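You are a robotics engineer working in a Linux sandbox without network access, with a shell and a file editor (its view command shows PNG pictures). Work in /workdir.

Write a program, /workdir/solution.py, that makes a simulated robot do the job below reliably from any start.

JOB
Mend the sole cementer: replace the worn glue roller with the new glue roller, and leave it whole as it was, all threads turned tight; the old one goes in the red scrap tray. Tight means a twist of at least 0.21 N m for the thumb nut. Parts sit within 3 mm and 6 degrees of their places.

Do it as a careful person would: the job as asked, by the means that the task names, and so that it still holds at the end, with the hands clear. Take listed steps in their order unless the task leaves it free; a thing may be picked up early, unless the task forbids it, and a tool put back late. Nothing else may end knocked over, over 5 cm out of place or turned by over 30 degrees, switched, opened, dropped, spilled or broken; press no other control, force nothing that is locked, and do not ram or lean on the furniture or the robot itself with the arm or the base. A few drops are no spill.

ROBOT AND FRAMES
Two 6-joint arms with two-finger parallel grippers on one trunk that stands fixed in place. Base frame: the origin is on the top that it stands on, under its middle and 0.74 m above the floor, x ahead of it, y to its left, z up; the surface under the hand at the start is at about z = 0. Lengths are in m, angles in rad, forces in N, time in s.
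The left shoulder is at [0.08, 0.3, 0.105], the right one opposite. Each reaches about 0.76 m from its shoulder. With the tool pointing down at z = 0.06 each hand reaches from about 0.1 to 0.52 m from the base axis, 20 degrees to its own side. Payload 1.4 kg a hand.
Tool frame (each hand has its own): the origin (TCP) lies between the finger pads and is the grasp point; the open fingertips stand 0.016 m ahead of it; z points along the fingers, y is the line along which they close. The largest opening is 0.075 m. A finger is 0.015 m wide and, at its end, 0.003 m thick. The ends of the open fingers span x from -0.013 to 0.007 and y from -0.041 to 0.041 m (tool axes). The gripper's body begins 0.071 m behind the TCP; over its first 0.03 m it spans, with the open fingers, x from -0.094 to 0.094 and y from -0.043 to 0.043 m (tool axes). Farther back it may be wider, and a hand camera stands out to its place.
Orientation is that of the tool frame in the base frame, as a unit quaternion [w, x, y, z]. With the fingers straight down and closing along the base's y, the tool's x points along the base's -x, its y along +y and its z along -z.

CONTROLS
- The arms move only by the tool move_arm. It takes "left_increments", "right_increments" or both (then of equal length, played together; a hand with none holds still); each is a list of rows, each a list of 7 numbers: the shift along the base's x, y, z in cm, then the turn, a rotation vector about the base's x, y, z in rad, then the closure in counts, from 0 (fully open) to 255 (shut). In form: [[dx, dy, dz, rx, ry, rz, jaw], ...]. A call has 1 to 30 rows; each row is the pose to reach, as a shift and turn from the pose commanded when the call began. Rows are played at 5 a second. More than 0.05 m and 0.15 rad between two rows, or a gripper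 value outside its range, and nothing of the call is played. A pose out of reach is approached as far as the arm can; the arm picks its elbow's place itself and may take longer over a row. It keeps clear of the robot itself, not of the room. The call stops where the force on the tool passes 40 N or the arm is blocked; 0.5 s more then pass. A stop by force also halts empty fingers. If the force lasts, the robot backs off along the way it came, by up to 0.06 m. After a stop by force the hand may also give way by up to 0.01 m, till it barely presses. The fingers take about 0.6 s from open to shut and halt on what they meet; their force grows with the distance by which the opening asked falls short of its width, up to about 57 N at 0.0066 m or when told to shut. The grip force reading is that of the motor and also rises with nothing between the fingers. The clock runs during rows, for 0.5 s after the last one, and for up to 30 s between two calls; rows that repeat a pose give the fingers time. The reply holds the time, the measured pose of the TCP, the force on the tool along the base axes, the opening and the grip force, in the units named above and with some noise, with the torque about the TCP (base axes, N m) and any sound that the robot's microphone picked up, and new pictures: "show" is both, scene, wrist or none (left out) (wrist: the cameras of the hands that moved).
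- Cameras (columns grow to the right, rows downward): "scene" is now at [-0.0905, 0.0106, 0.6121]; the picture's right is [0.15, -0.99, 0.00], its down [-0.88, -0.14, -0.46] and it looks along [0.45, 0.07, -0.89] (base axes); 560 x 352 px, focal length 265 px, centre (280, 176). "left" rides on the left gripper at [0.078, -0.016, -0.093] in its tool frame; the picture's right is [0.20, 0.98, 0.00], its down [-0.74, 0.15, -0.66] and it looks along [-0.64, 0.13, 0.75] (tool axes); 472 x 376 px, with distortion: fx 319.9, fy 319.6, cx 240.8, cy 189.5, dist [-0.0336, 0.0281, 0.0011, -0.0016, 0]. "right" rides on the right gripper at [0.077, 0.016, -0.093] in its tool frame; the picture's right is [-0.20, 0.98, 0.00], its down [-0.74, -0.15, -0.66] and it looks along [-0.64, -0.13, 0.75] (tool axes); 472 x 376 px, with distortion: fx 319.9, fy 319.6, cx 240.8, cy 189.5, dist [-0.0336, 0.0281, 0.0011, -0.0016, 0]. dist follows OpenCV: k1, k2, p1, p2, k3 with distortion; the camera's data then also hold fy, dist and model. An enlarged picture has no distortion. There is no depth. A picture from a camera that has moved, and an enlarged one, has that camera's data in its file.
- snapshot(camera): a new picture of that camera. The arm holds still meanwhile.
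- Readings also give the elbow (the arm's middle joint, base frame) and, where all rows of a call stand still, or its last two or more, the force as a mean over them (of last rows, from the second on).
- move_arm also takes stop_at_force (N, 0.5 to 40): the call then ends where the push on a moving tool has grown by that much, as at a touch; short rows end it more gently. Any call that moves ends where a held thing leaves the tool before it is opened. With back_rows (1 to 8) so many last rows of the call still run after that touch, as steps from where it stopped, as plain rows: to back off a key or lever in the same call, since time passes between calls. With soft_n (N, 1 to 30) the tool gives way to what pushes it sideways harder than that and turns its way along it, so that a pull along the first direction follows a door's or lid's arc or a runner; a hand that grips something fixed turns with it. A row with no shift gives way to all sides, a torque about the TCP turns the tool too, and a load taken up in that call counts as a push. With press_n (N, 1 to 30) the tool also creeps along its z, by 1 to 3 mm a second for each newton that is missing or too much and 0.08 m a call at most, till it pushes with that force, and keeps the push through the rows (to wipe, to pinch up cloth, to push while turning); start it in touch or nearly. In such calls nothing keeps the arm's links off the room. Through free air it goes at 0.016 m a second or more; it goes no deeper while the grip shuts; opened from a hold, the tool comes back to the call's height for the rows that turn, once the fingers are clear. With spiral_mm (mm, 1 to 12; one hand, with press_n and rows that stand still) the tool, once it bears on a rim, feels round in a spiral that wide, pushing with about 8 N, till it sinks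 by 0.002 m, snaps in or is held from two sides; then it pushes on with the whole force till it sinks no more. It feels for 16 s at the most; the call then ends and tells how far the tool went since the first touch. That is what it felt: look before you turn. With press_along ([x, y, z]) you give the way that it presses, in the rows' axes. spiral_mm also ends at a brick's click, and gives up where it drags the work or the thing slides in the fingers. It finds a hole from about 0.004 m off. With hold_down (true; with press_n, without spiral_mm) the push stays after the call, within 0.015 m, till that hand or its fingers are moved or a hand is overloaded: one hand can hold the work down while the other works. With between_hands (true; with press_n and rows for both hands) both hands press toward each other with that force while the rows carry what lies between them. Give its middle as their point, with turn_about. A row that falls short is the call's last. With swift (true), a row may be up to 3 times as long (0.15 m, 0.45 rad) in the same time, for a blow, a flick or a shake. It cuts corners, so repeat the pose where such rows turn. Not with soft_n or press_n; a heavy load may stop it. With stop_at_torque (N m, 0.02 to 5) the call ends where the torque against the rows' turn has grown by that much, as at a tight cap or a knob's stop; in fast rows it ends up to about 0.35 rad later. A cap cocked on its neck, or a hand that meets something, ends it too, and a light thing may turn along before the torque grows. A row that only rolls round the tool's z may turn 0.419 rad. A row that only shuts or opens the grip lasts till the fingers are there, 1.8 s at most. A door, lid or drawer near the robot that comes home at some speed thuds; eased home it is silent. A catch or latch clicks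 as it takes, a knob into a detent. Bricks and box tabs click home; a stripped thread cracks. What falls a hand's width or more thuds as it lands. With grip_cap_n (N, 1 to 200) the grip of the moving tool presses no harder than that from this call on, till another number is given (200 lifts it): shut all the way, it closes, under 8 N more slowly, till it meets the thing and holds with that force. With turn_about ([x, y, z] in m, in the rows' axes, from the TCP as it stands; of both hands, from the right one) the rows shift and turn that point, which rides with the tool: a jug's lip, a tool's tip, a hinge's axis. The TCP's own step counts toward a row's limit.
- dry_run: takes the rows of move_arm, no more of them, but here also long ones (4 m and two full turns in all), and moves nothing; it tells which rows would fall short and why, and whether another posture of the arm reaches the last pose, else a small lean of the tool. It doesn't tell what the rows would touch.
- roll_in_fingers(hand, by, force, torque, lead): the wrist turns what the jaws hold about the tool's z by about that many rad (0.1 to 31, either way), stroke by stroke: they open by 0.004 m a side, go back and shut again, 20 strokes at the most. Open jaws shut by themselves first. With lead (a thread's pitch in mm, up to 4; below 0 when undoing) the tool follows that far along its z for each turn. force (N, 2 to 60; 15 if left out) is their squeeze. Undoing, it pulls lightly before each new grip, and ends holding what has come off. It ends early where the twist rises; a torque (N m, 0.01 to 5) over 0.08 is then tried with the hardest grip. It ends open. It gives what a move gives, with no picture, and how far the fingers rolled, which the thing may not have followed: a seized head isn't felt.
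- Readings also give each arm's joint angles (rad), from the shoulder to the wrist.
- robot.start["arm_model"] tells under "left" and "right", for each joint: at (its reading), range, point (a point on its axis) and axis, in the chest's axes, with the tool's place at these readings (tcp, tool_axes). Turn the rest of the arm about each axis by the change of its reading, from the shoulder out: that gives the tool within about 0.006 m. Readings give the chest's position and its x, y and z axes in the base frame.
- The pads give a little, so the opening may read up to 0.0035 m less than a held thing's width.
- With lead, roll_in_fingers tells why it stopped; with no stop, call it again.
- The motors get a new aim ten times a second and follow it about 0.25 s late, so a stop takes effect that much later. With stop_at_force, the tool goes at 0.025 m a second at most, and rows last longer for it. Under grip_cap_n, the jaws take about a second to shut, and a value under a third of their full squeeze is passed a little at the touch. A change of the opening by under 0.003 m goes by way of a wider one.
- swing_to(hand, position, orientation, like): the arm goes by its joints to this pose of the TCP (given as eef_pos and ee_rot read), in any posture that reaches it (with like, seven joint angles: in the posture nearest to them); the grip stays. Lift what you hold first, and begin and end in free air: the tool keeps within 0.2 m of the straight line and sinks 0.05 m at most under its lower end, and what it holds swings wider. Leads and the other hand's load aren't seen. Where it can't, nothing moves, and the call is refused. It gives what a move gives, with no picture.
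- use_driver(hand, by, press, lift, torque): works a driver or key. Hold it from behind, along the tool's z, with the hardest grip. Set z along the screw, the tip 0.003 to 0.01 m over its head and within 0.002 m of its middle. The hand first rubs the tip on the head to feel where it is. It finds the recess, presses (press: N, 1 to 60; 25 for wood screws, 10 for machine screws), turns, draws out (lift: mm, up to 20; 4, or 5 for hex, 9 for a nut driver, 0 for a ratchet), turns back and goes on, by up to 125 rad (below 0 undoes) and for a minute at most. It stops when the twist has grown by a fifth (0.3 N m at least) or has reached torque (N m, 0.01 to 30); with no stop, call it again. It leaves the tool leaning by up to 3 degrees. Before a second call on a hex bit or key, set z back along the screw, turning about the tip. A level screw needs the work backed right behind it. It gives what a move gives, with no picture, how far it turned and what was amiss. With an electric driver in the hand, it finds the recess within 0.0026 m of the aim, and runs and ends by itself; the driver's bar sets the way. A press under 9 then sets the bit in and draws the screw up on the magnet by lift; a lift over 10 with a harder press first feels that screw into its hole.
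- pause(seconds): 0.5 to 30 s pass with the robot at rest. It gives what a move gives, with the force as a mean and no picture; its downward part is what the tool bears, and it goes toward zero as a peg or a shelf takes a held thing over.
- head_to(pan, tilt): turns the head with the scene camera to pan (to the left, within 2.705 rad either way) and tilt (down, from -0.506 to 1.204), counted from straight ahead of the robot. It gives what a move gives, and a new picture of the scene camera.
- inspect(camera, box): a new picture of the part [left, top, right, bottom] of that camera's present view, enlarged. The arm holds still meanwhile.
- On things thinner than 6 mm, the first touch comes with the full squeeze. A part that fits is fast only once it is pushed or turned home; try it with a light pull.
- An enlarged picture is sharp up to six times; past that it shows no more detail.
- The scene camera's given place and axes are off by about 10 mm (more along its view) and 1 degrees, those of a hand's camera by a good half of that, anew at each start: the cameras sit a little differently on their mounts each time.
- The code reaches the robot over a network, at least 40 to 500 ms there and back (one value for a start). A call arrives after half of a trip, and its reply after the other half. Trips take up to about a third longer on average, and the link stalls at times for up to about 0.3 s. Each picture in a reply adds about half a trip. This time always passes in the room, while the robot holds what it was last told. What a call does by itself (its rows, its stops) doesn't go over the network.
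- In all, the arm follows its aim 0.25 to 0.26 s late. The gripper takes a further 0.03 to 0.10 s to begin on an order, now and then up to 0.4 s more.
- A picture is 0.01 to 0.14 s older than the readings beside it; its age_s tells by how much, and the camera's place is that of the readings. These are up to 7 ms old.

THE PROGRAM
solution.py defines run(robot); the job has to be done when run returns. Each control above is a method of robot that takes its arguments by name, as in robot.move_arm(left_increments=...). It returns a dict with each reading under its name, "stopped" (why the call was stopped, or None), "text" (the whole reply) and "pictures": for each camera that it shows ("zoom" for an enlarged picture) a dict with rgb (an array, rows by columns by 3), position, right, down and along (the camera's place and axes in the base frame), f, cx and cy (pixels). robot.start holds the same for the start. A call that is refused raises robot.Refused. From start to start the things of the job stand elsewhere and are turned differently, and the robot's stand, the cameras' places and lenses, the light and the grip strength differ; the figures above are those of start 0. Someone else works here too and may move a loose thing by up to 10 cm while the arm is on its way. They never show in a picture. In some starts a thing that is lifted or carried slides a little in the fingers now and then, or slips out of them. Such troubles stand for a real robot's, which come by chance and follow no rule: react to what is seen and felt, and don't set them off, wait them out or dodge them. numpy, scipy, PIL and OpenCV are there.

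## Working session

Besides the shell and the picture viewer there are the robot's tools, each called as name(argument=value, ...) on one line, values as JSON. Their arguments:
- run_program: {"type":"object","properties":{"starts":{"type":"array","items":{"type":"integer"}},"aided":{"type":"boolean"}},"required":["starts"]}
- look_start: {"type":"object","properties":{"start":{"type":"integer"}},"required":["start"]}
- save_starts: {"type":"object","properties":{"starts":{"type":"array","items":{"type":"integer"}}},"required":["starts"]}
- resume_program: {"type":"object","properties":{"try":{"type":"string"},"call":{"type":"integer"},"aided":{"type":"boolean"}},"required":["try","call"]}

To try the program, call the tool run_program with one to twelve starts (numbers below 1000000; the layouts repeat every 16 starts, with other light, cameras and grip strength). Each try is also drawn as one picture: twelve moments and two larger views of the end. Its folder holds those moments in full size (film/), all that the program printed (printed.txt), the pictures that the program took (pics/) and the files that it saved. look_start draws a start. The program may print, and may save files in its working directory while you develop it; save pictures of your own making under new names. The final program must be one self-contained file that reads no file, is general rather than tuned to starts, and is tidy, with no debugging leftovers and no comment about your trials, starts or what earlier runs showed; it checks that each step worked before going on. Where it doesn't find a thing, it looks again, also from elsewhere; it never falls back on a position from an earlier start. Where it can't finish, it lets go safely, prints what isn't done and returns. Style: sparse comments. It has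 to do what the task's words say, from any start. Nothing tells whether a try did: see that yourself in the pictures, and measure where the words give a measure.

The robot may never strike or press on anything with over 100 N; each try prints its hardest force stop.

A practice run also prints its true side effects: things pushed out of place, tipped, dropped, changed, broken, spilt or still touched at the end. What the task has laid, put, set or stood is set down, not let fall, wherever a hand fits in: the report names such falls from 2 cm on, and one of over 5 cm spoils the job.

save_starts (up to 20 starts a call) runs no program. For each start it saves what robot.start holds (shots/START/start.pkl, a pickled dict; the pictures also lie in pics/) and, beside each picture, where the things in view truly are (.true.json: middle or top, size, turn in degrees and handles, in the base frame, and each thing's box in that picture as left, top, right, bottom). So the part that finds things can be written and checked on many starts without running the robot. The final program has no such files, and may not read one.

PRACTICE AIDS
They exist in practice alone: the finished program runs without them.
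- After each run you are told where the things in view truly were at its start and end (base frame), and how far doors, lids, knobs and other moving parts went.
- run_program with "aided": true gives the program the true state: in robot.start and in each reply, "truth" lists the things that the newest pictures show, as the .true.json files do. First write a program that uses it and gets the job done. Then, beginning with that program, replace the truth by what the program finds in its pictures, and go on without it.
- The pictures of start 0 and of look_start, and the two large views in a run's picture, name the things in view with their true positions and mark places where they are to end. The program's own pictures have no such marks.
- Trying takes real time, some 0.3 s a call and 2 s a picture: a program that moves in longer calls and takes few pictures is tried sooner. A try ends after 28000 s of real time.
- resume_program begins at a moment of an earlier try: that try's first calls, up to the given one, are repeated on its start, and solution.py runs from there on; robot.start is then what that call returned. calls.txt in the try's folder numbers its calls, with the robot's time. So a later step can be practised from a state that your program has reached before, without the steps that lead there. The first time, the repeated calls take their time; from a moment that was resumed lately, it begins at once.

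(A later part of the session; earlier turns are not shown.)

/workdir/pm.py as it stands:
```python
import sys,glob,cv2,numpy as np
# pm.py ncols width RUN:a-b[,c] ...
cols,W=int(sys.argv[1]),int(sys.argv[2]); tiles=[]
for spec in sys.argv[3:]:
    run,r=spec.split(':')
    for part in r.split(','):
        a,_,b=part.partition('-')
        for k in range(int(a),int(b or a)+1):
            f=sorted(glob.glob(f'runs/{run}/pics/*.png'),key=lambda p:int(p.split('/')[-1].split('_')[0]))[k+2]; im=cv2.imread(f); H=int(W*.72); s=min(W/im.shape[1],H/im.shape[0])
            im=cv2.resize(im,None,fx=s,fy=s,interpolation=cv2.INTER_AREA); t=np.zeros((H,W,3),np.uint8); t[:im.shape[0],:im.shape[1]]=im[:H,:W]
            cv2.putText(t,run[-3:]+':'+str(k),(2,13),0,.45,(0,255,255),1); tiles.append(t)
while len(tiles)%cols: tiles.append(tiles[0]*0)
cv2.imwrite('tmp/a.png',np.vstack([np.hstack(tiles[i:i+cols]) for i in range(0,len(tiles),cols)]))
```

View /workdir/tmp/b536a.png

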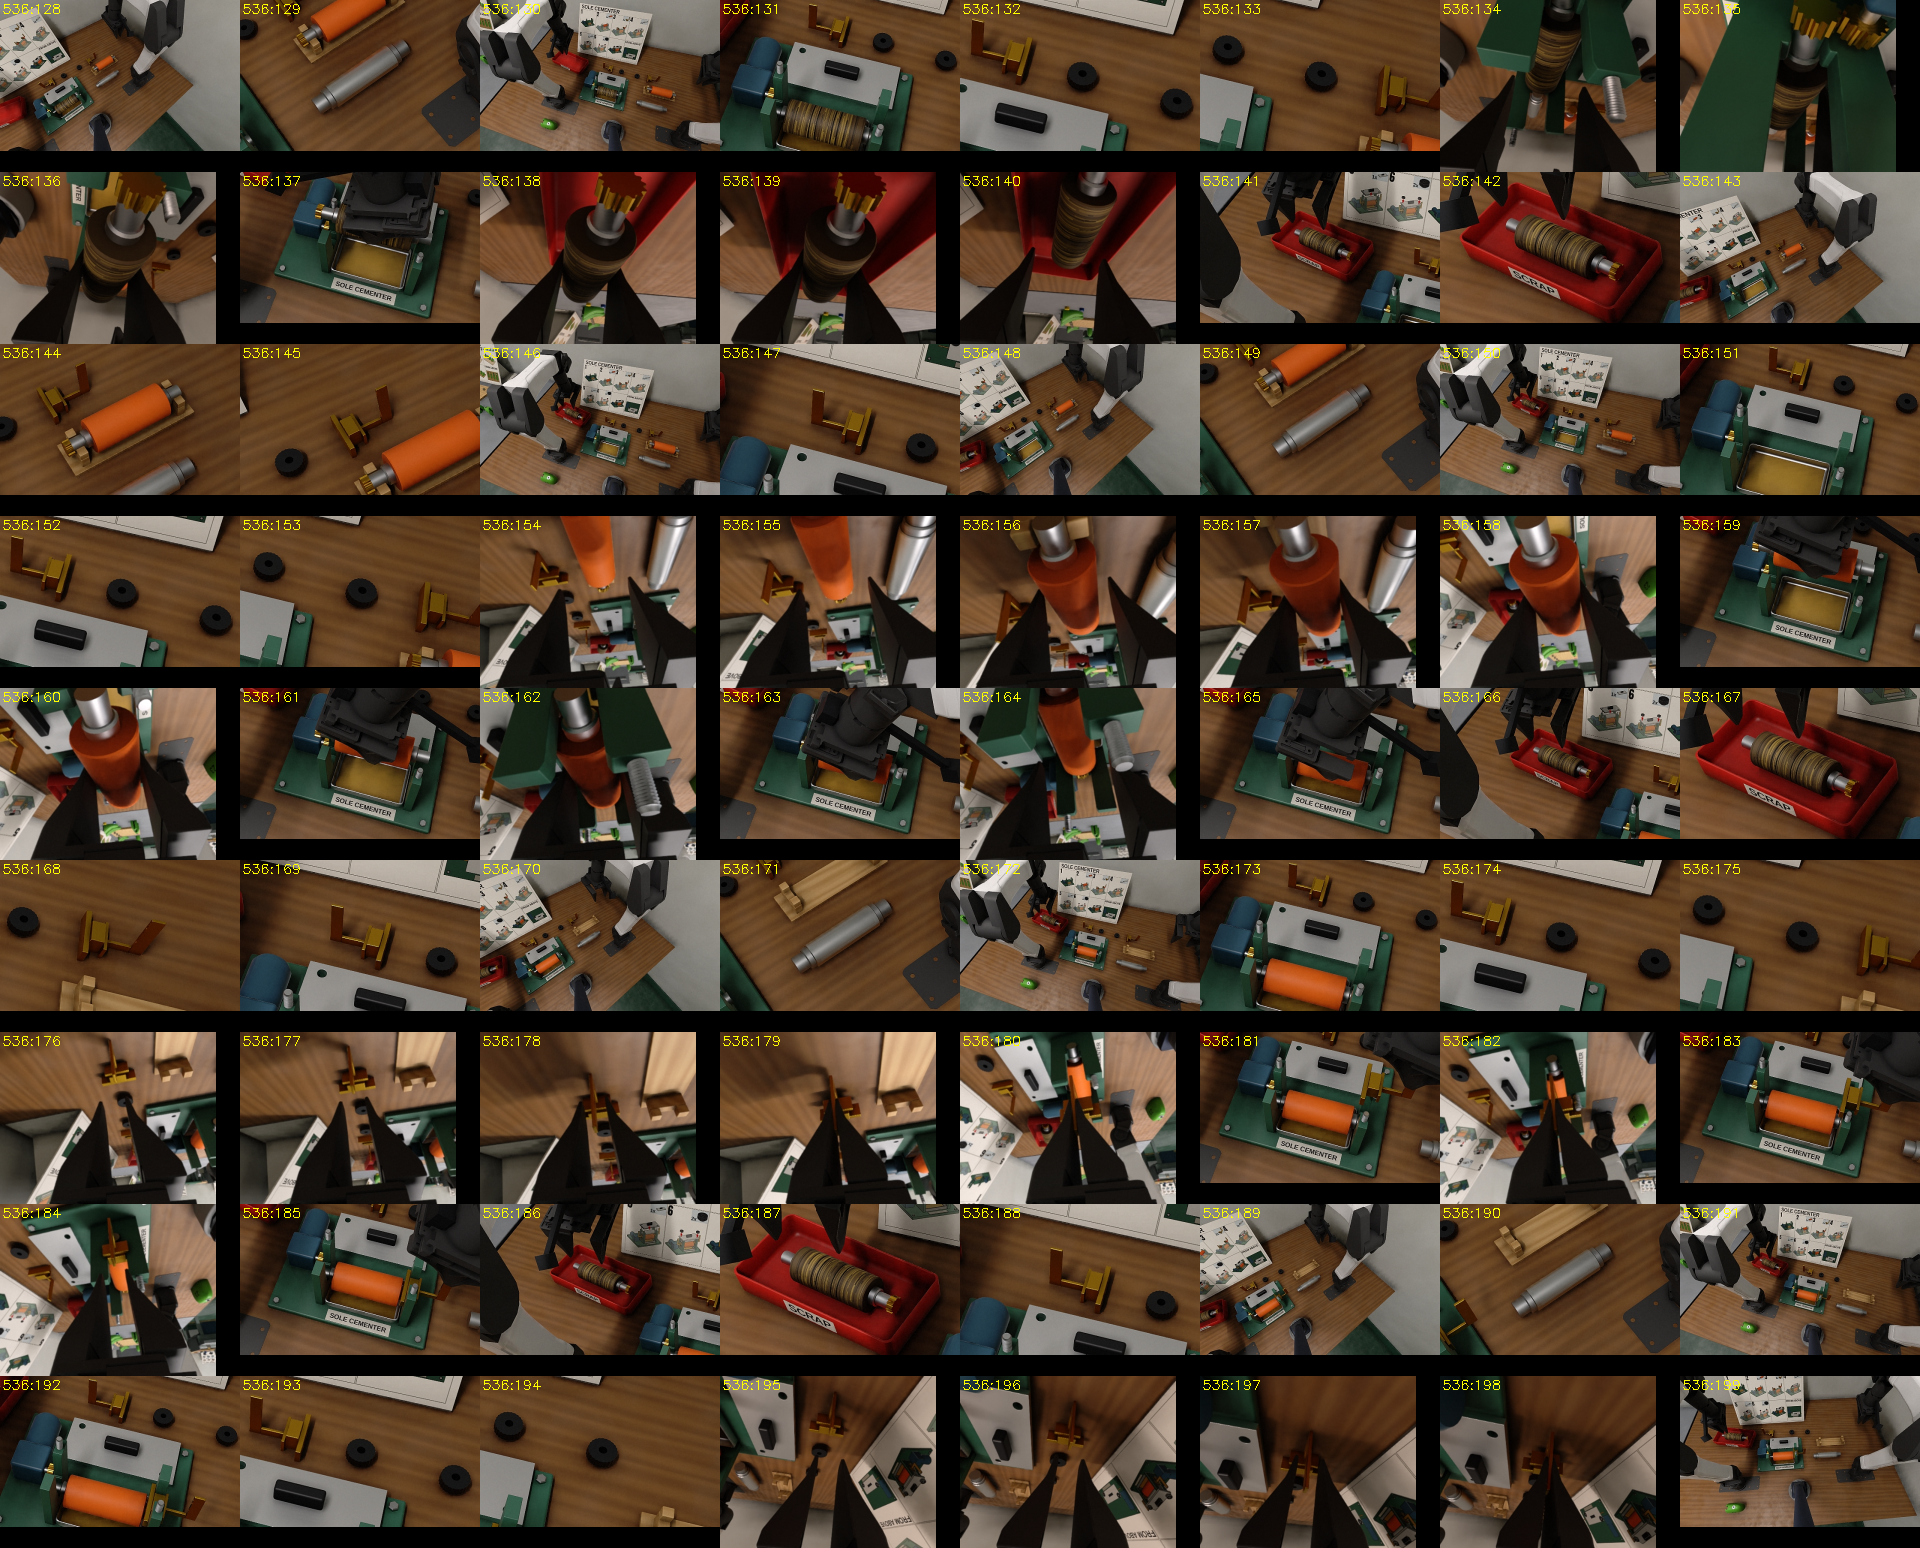

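View /workdir/tmp/b536b.png

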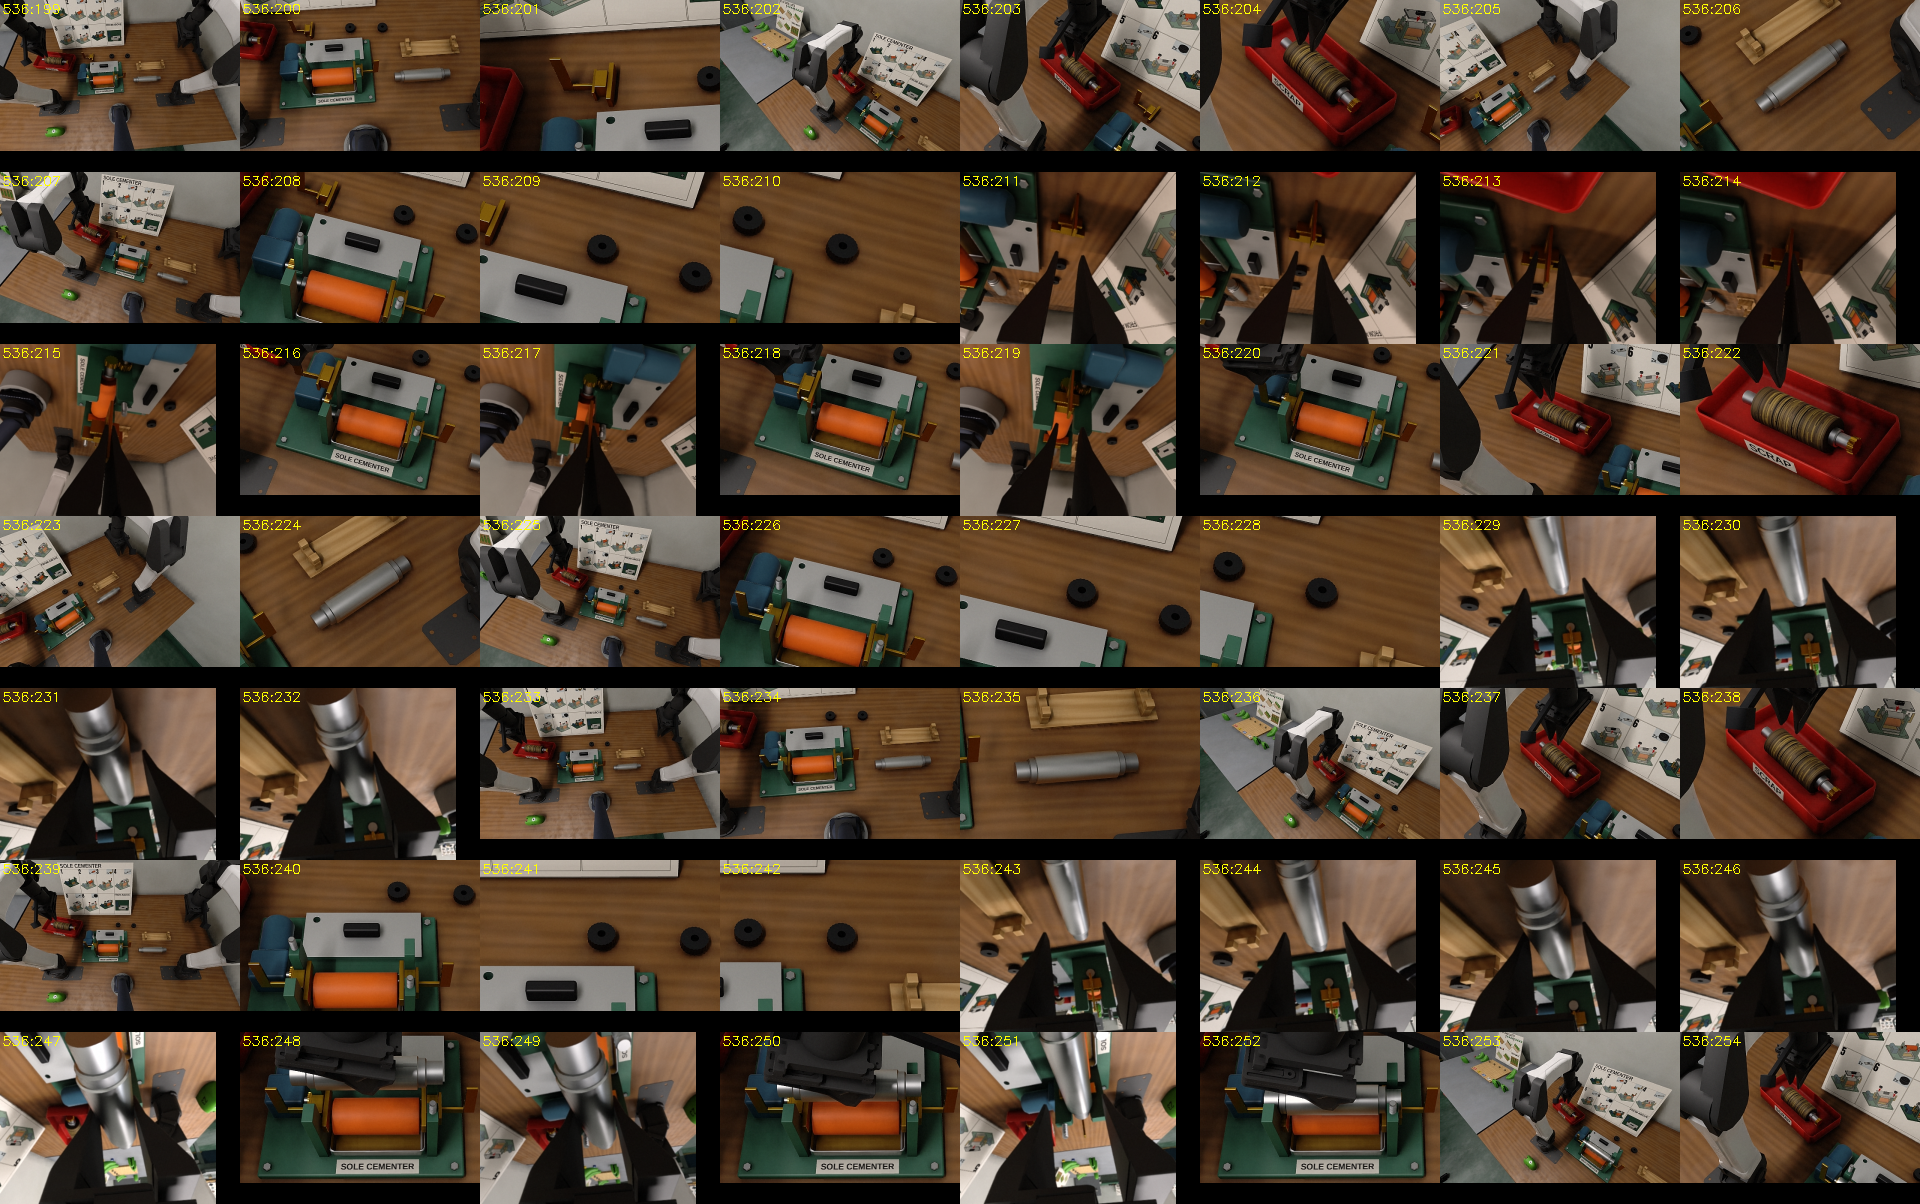

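View /workdir/tmp/b530.png

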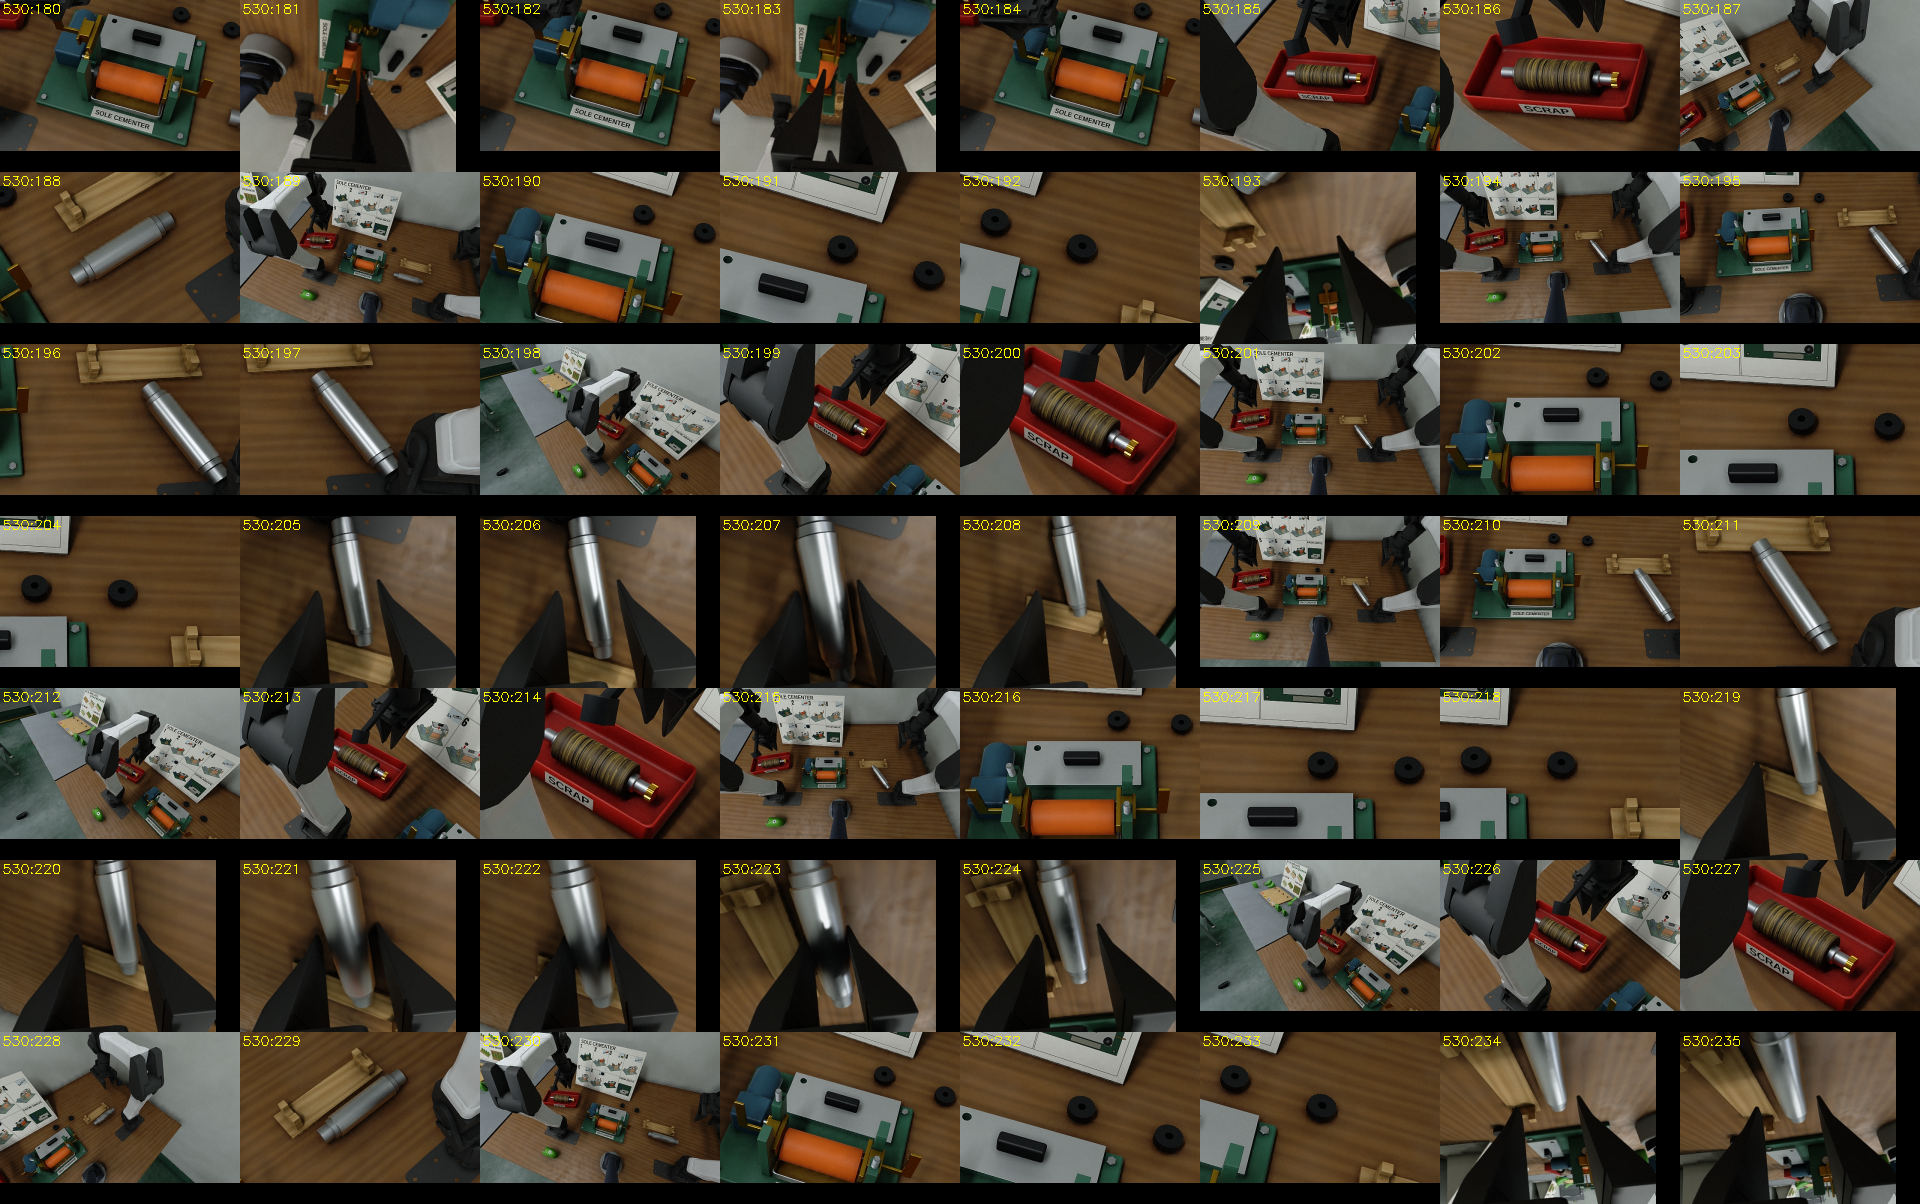

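```bash
cd /workdir; grep -n -A22 "^class Nut" solution.py; python3 pm.py 8 240 034_start536:80-123 034_start526:232-243 034_start527:20-27; cp tmp/a.png tmp/c.png; sed -n '/def follow/,/def settle/p' solution.py
```

```text
436:class Nut(Part):
437-    axis, lies = Z, (-Z, Y, -Y, Z)
438-    pinches = [((0, 0, z), X, 29.5) for z in (1, 3, -2)]
439-    pad, lean, gates, creep = (0, 0, 11), 10, (0.011,), 1
440-    PITCH, THREAD = 1.25 * MM, 7.5 * MM
441-    slack, tight, wrench = 0.0, False, None
442-
443-    def __init__(self, arm, spot):
444-        seat = pose((0.024 * arm.side, 0.066 * arm.side, 0.1335))
445-        super().__init__("thumb nut", NUT, [("black", (0, 0, 2), 28)], arm, seat, spot)
446-
447-    def judge(self, misfit):
448-        """A nut counts as seated anywhere on its stud; slack is how far up."""
449-        self.seated = norm(misfit[:2]) < 0.003 and -0.003 < misfit[2] < 0.009 and norm(misfit[3:]) < 10 * DEG
450-        self.slack = np.clip(misfit[2], 0, self.THREAD)
451-        self.tight = self.tight and self.seated and self.slack < 0.0025
452-
453-
454-class Plate(Part):
455-    twofold = True
456-    pinches = [((0, y, 4), X, 14) for y in (0, 14, -14)]
457-    pad, lean, gates, weight = (-3, 0, 10), 10, (0.019,), 2.0
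458-
    def follow(self, path, **options):
        """Play world poses as rows. Each joint is led by as much as its friction holds it back."""
        q, lead, aims = self.q, np.clip(self.lead, -self.STICTION, self.STICTION), []
        for T in path:
            goal = self.joints_for(T, q)
            q, lead = goal, np.clip(lead + 3 * (goal - q), -self.STICTION, self.STICTION)
            aims.append(np.clip(q + lead + self.bias + self.sag(q), *(self.limits + (0.01, -0.01)).T))
        return self.drive(aims, **options)

    def rows(self, poses):
        start = self.forward(self.aim)[0]
        jaw = float(np.clip(255 * (1 - self.opening / self.OPEN), 0, 255))
        rows = [[*map(float, gap(T, start) * [100, 100, 100, 1, 1, 1]), jaw] for T in poses]
        return {f"{self.name}_increments": rows}

    def clears_body(self, path):
        """Ask the robot whether the arm can go along a path, and a little inward, without meeting its body."""
        path = [*path, shifted(path[-1], unit(self.shoulder - path[-1][:3, 3]) * (0.008, 0.008, 0))]
        joints = [self.q]
        for stretch in np.array_split(path, min(len(path), 30)):
            joints.append(self.joints_for(stretch[-1], joints[-1]))
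        reply = self.link.call("dry_run", **self.rows(self.forward(q)[0] for q in joints[1:]))
        return "would meet" not in reply["text"]

    def drive(self, aims, opening=None, touch=False, **options):
        """Send joint aims. Unless the hand may touch something, what they miss is learnt as a bias."""
        if opening is not None:
            self.opening = opening
        poses = [self.forward(self.aim)[0]]
        for aim in aims:
            poses += between(poses[-1], self.forward(aim)[0], 0.048, 0.4 if options.get("swift") else 0.145)
        reply = self.link.call("move_arm", **self.rows(poses[1:]), **options)
        q = self.solve(self.read_pose(), self.reading("joint angles")[self.used])
        self.travel = self.travel + abs(q - self.q)
        self.play = np.clip(self.play + (q - self.q) / (0.25 * DEG), -1, 1)
        self.q, self.aim = q, aims[-1]
        if reply["stopped"] or "out of reach" in reply["text"]:
            self.aim = q
        elif not touch:
            self.bias = self.bias + 0.6 * (self.lead - np.clip(self.lead, -self.STICTION, self.STICTION))
        if self.load and self.width < 0.6 * self.load_width:
            self.load.T = self.T @ self.load.held
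            self.load.lose()
            name, self.load = self.load.name, None
            raise Trouble(f"the {name} slipped out of the fingers")
        return reply

    def move(self, *goals, pace=0.03, **options):
        path, bias = [self.T], self.bias
        for goal in goals:
            path += between(path[-1], goal, pace, 0.13)
        for stretch in np.array_split(path[1:], (len(path) + 25) // 27):
            reply = self.follow(stretch, **options)
            if reply["stopped"]:
                raise Trouble(f"the {self.name} arm was stopped: {reply['stopped']}")
            if not options.get("touch") and norm(gap(stretch[-1], self.T)[:3]) > 0.03:
                self.bias = bias
                raise Trouble(f"the {self.name} arm does not get where it is sent")

    def settle(self, goal, points=((0, 0, 0),), within=1.0 * MM, tries=4):
```

View /workdir/tmp/c.png

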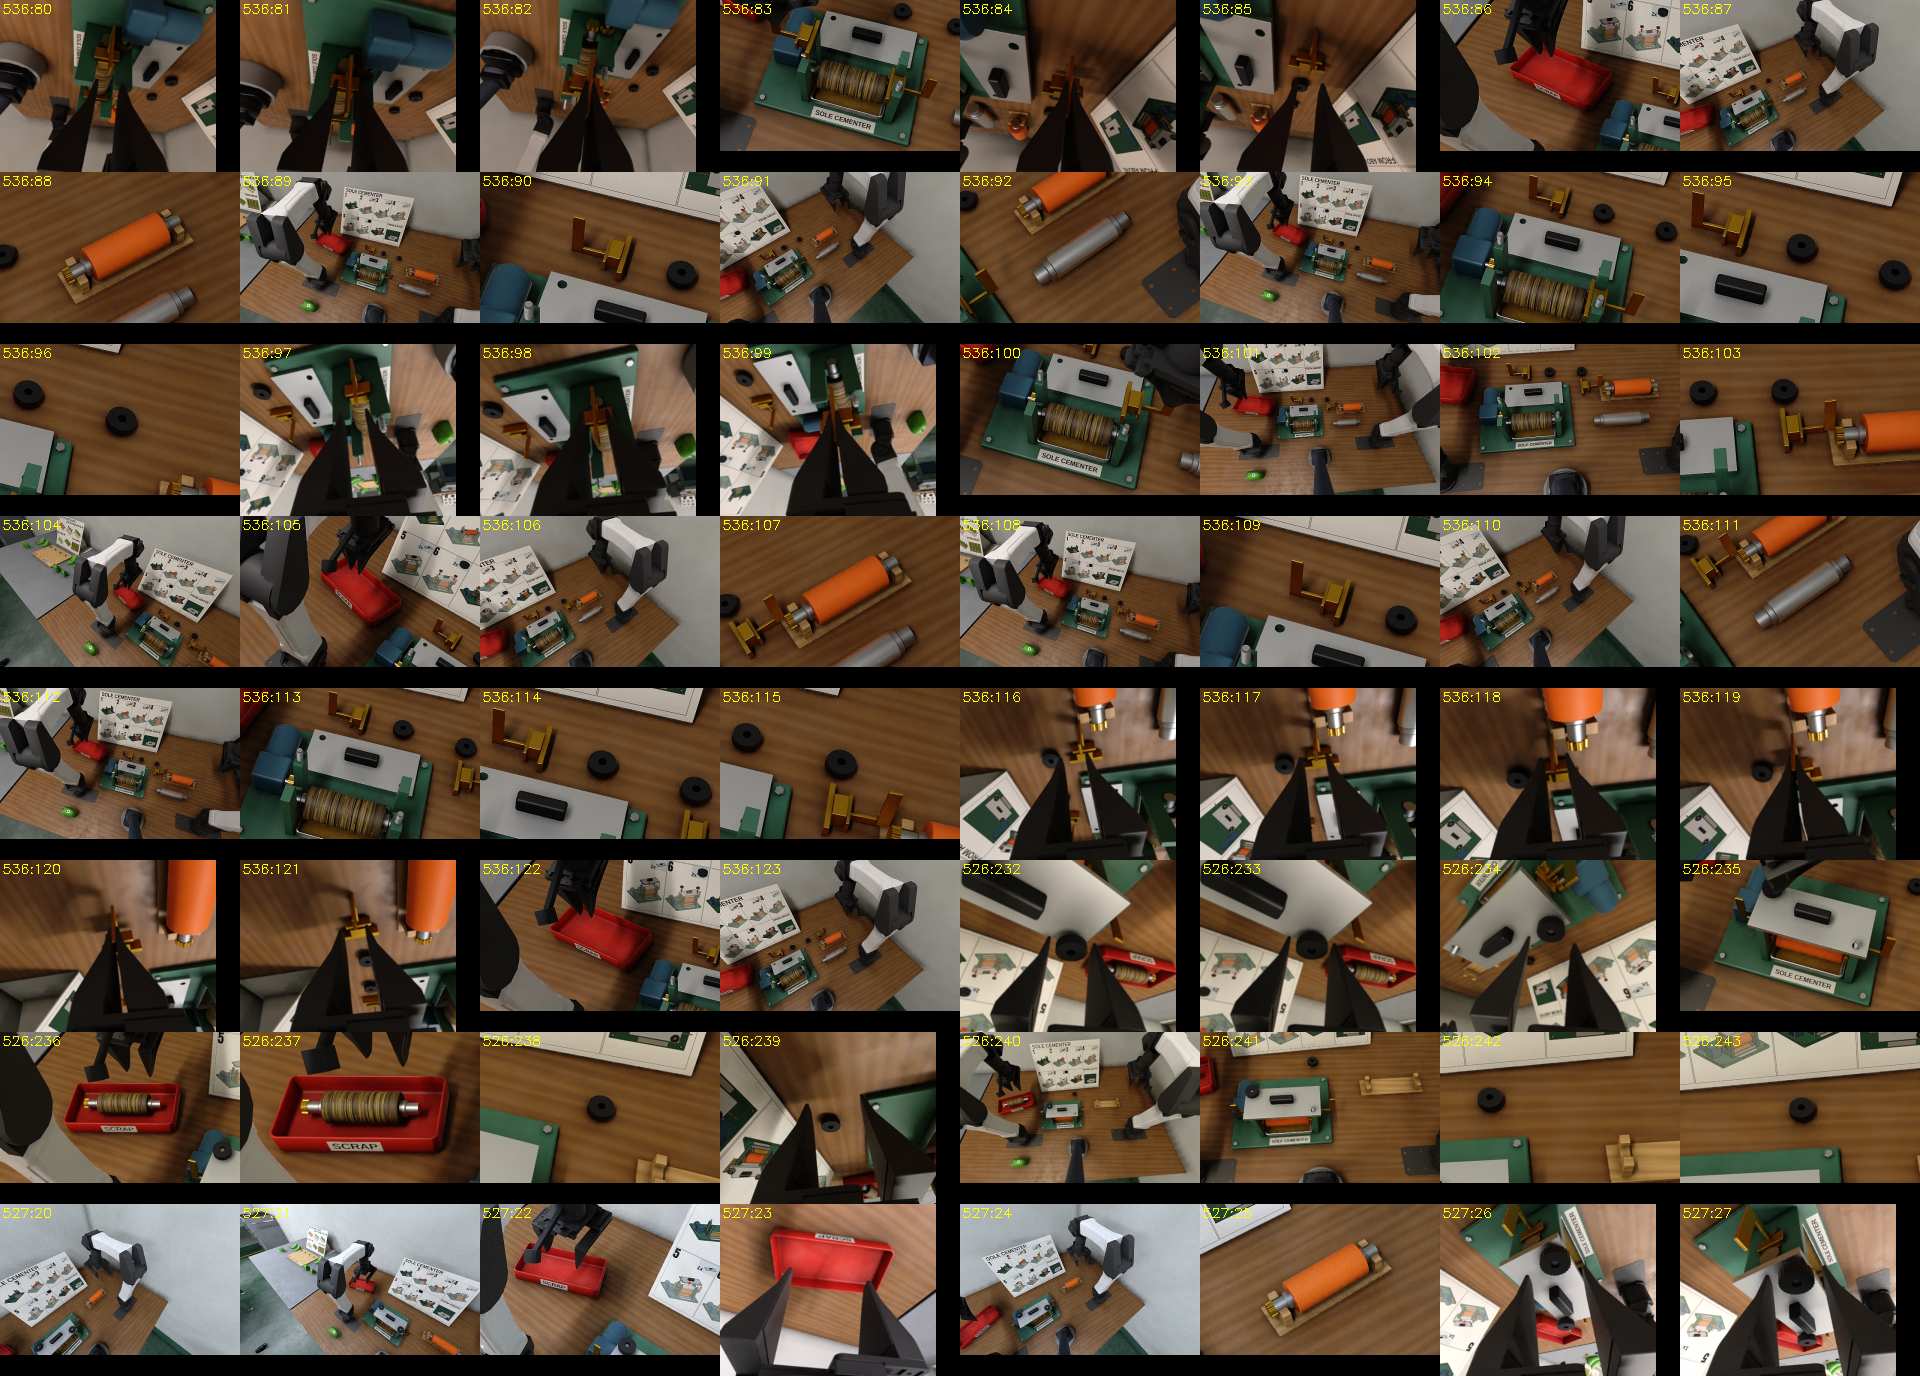

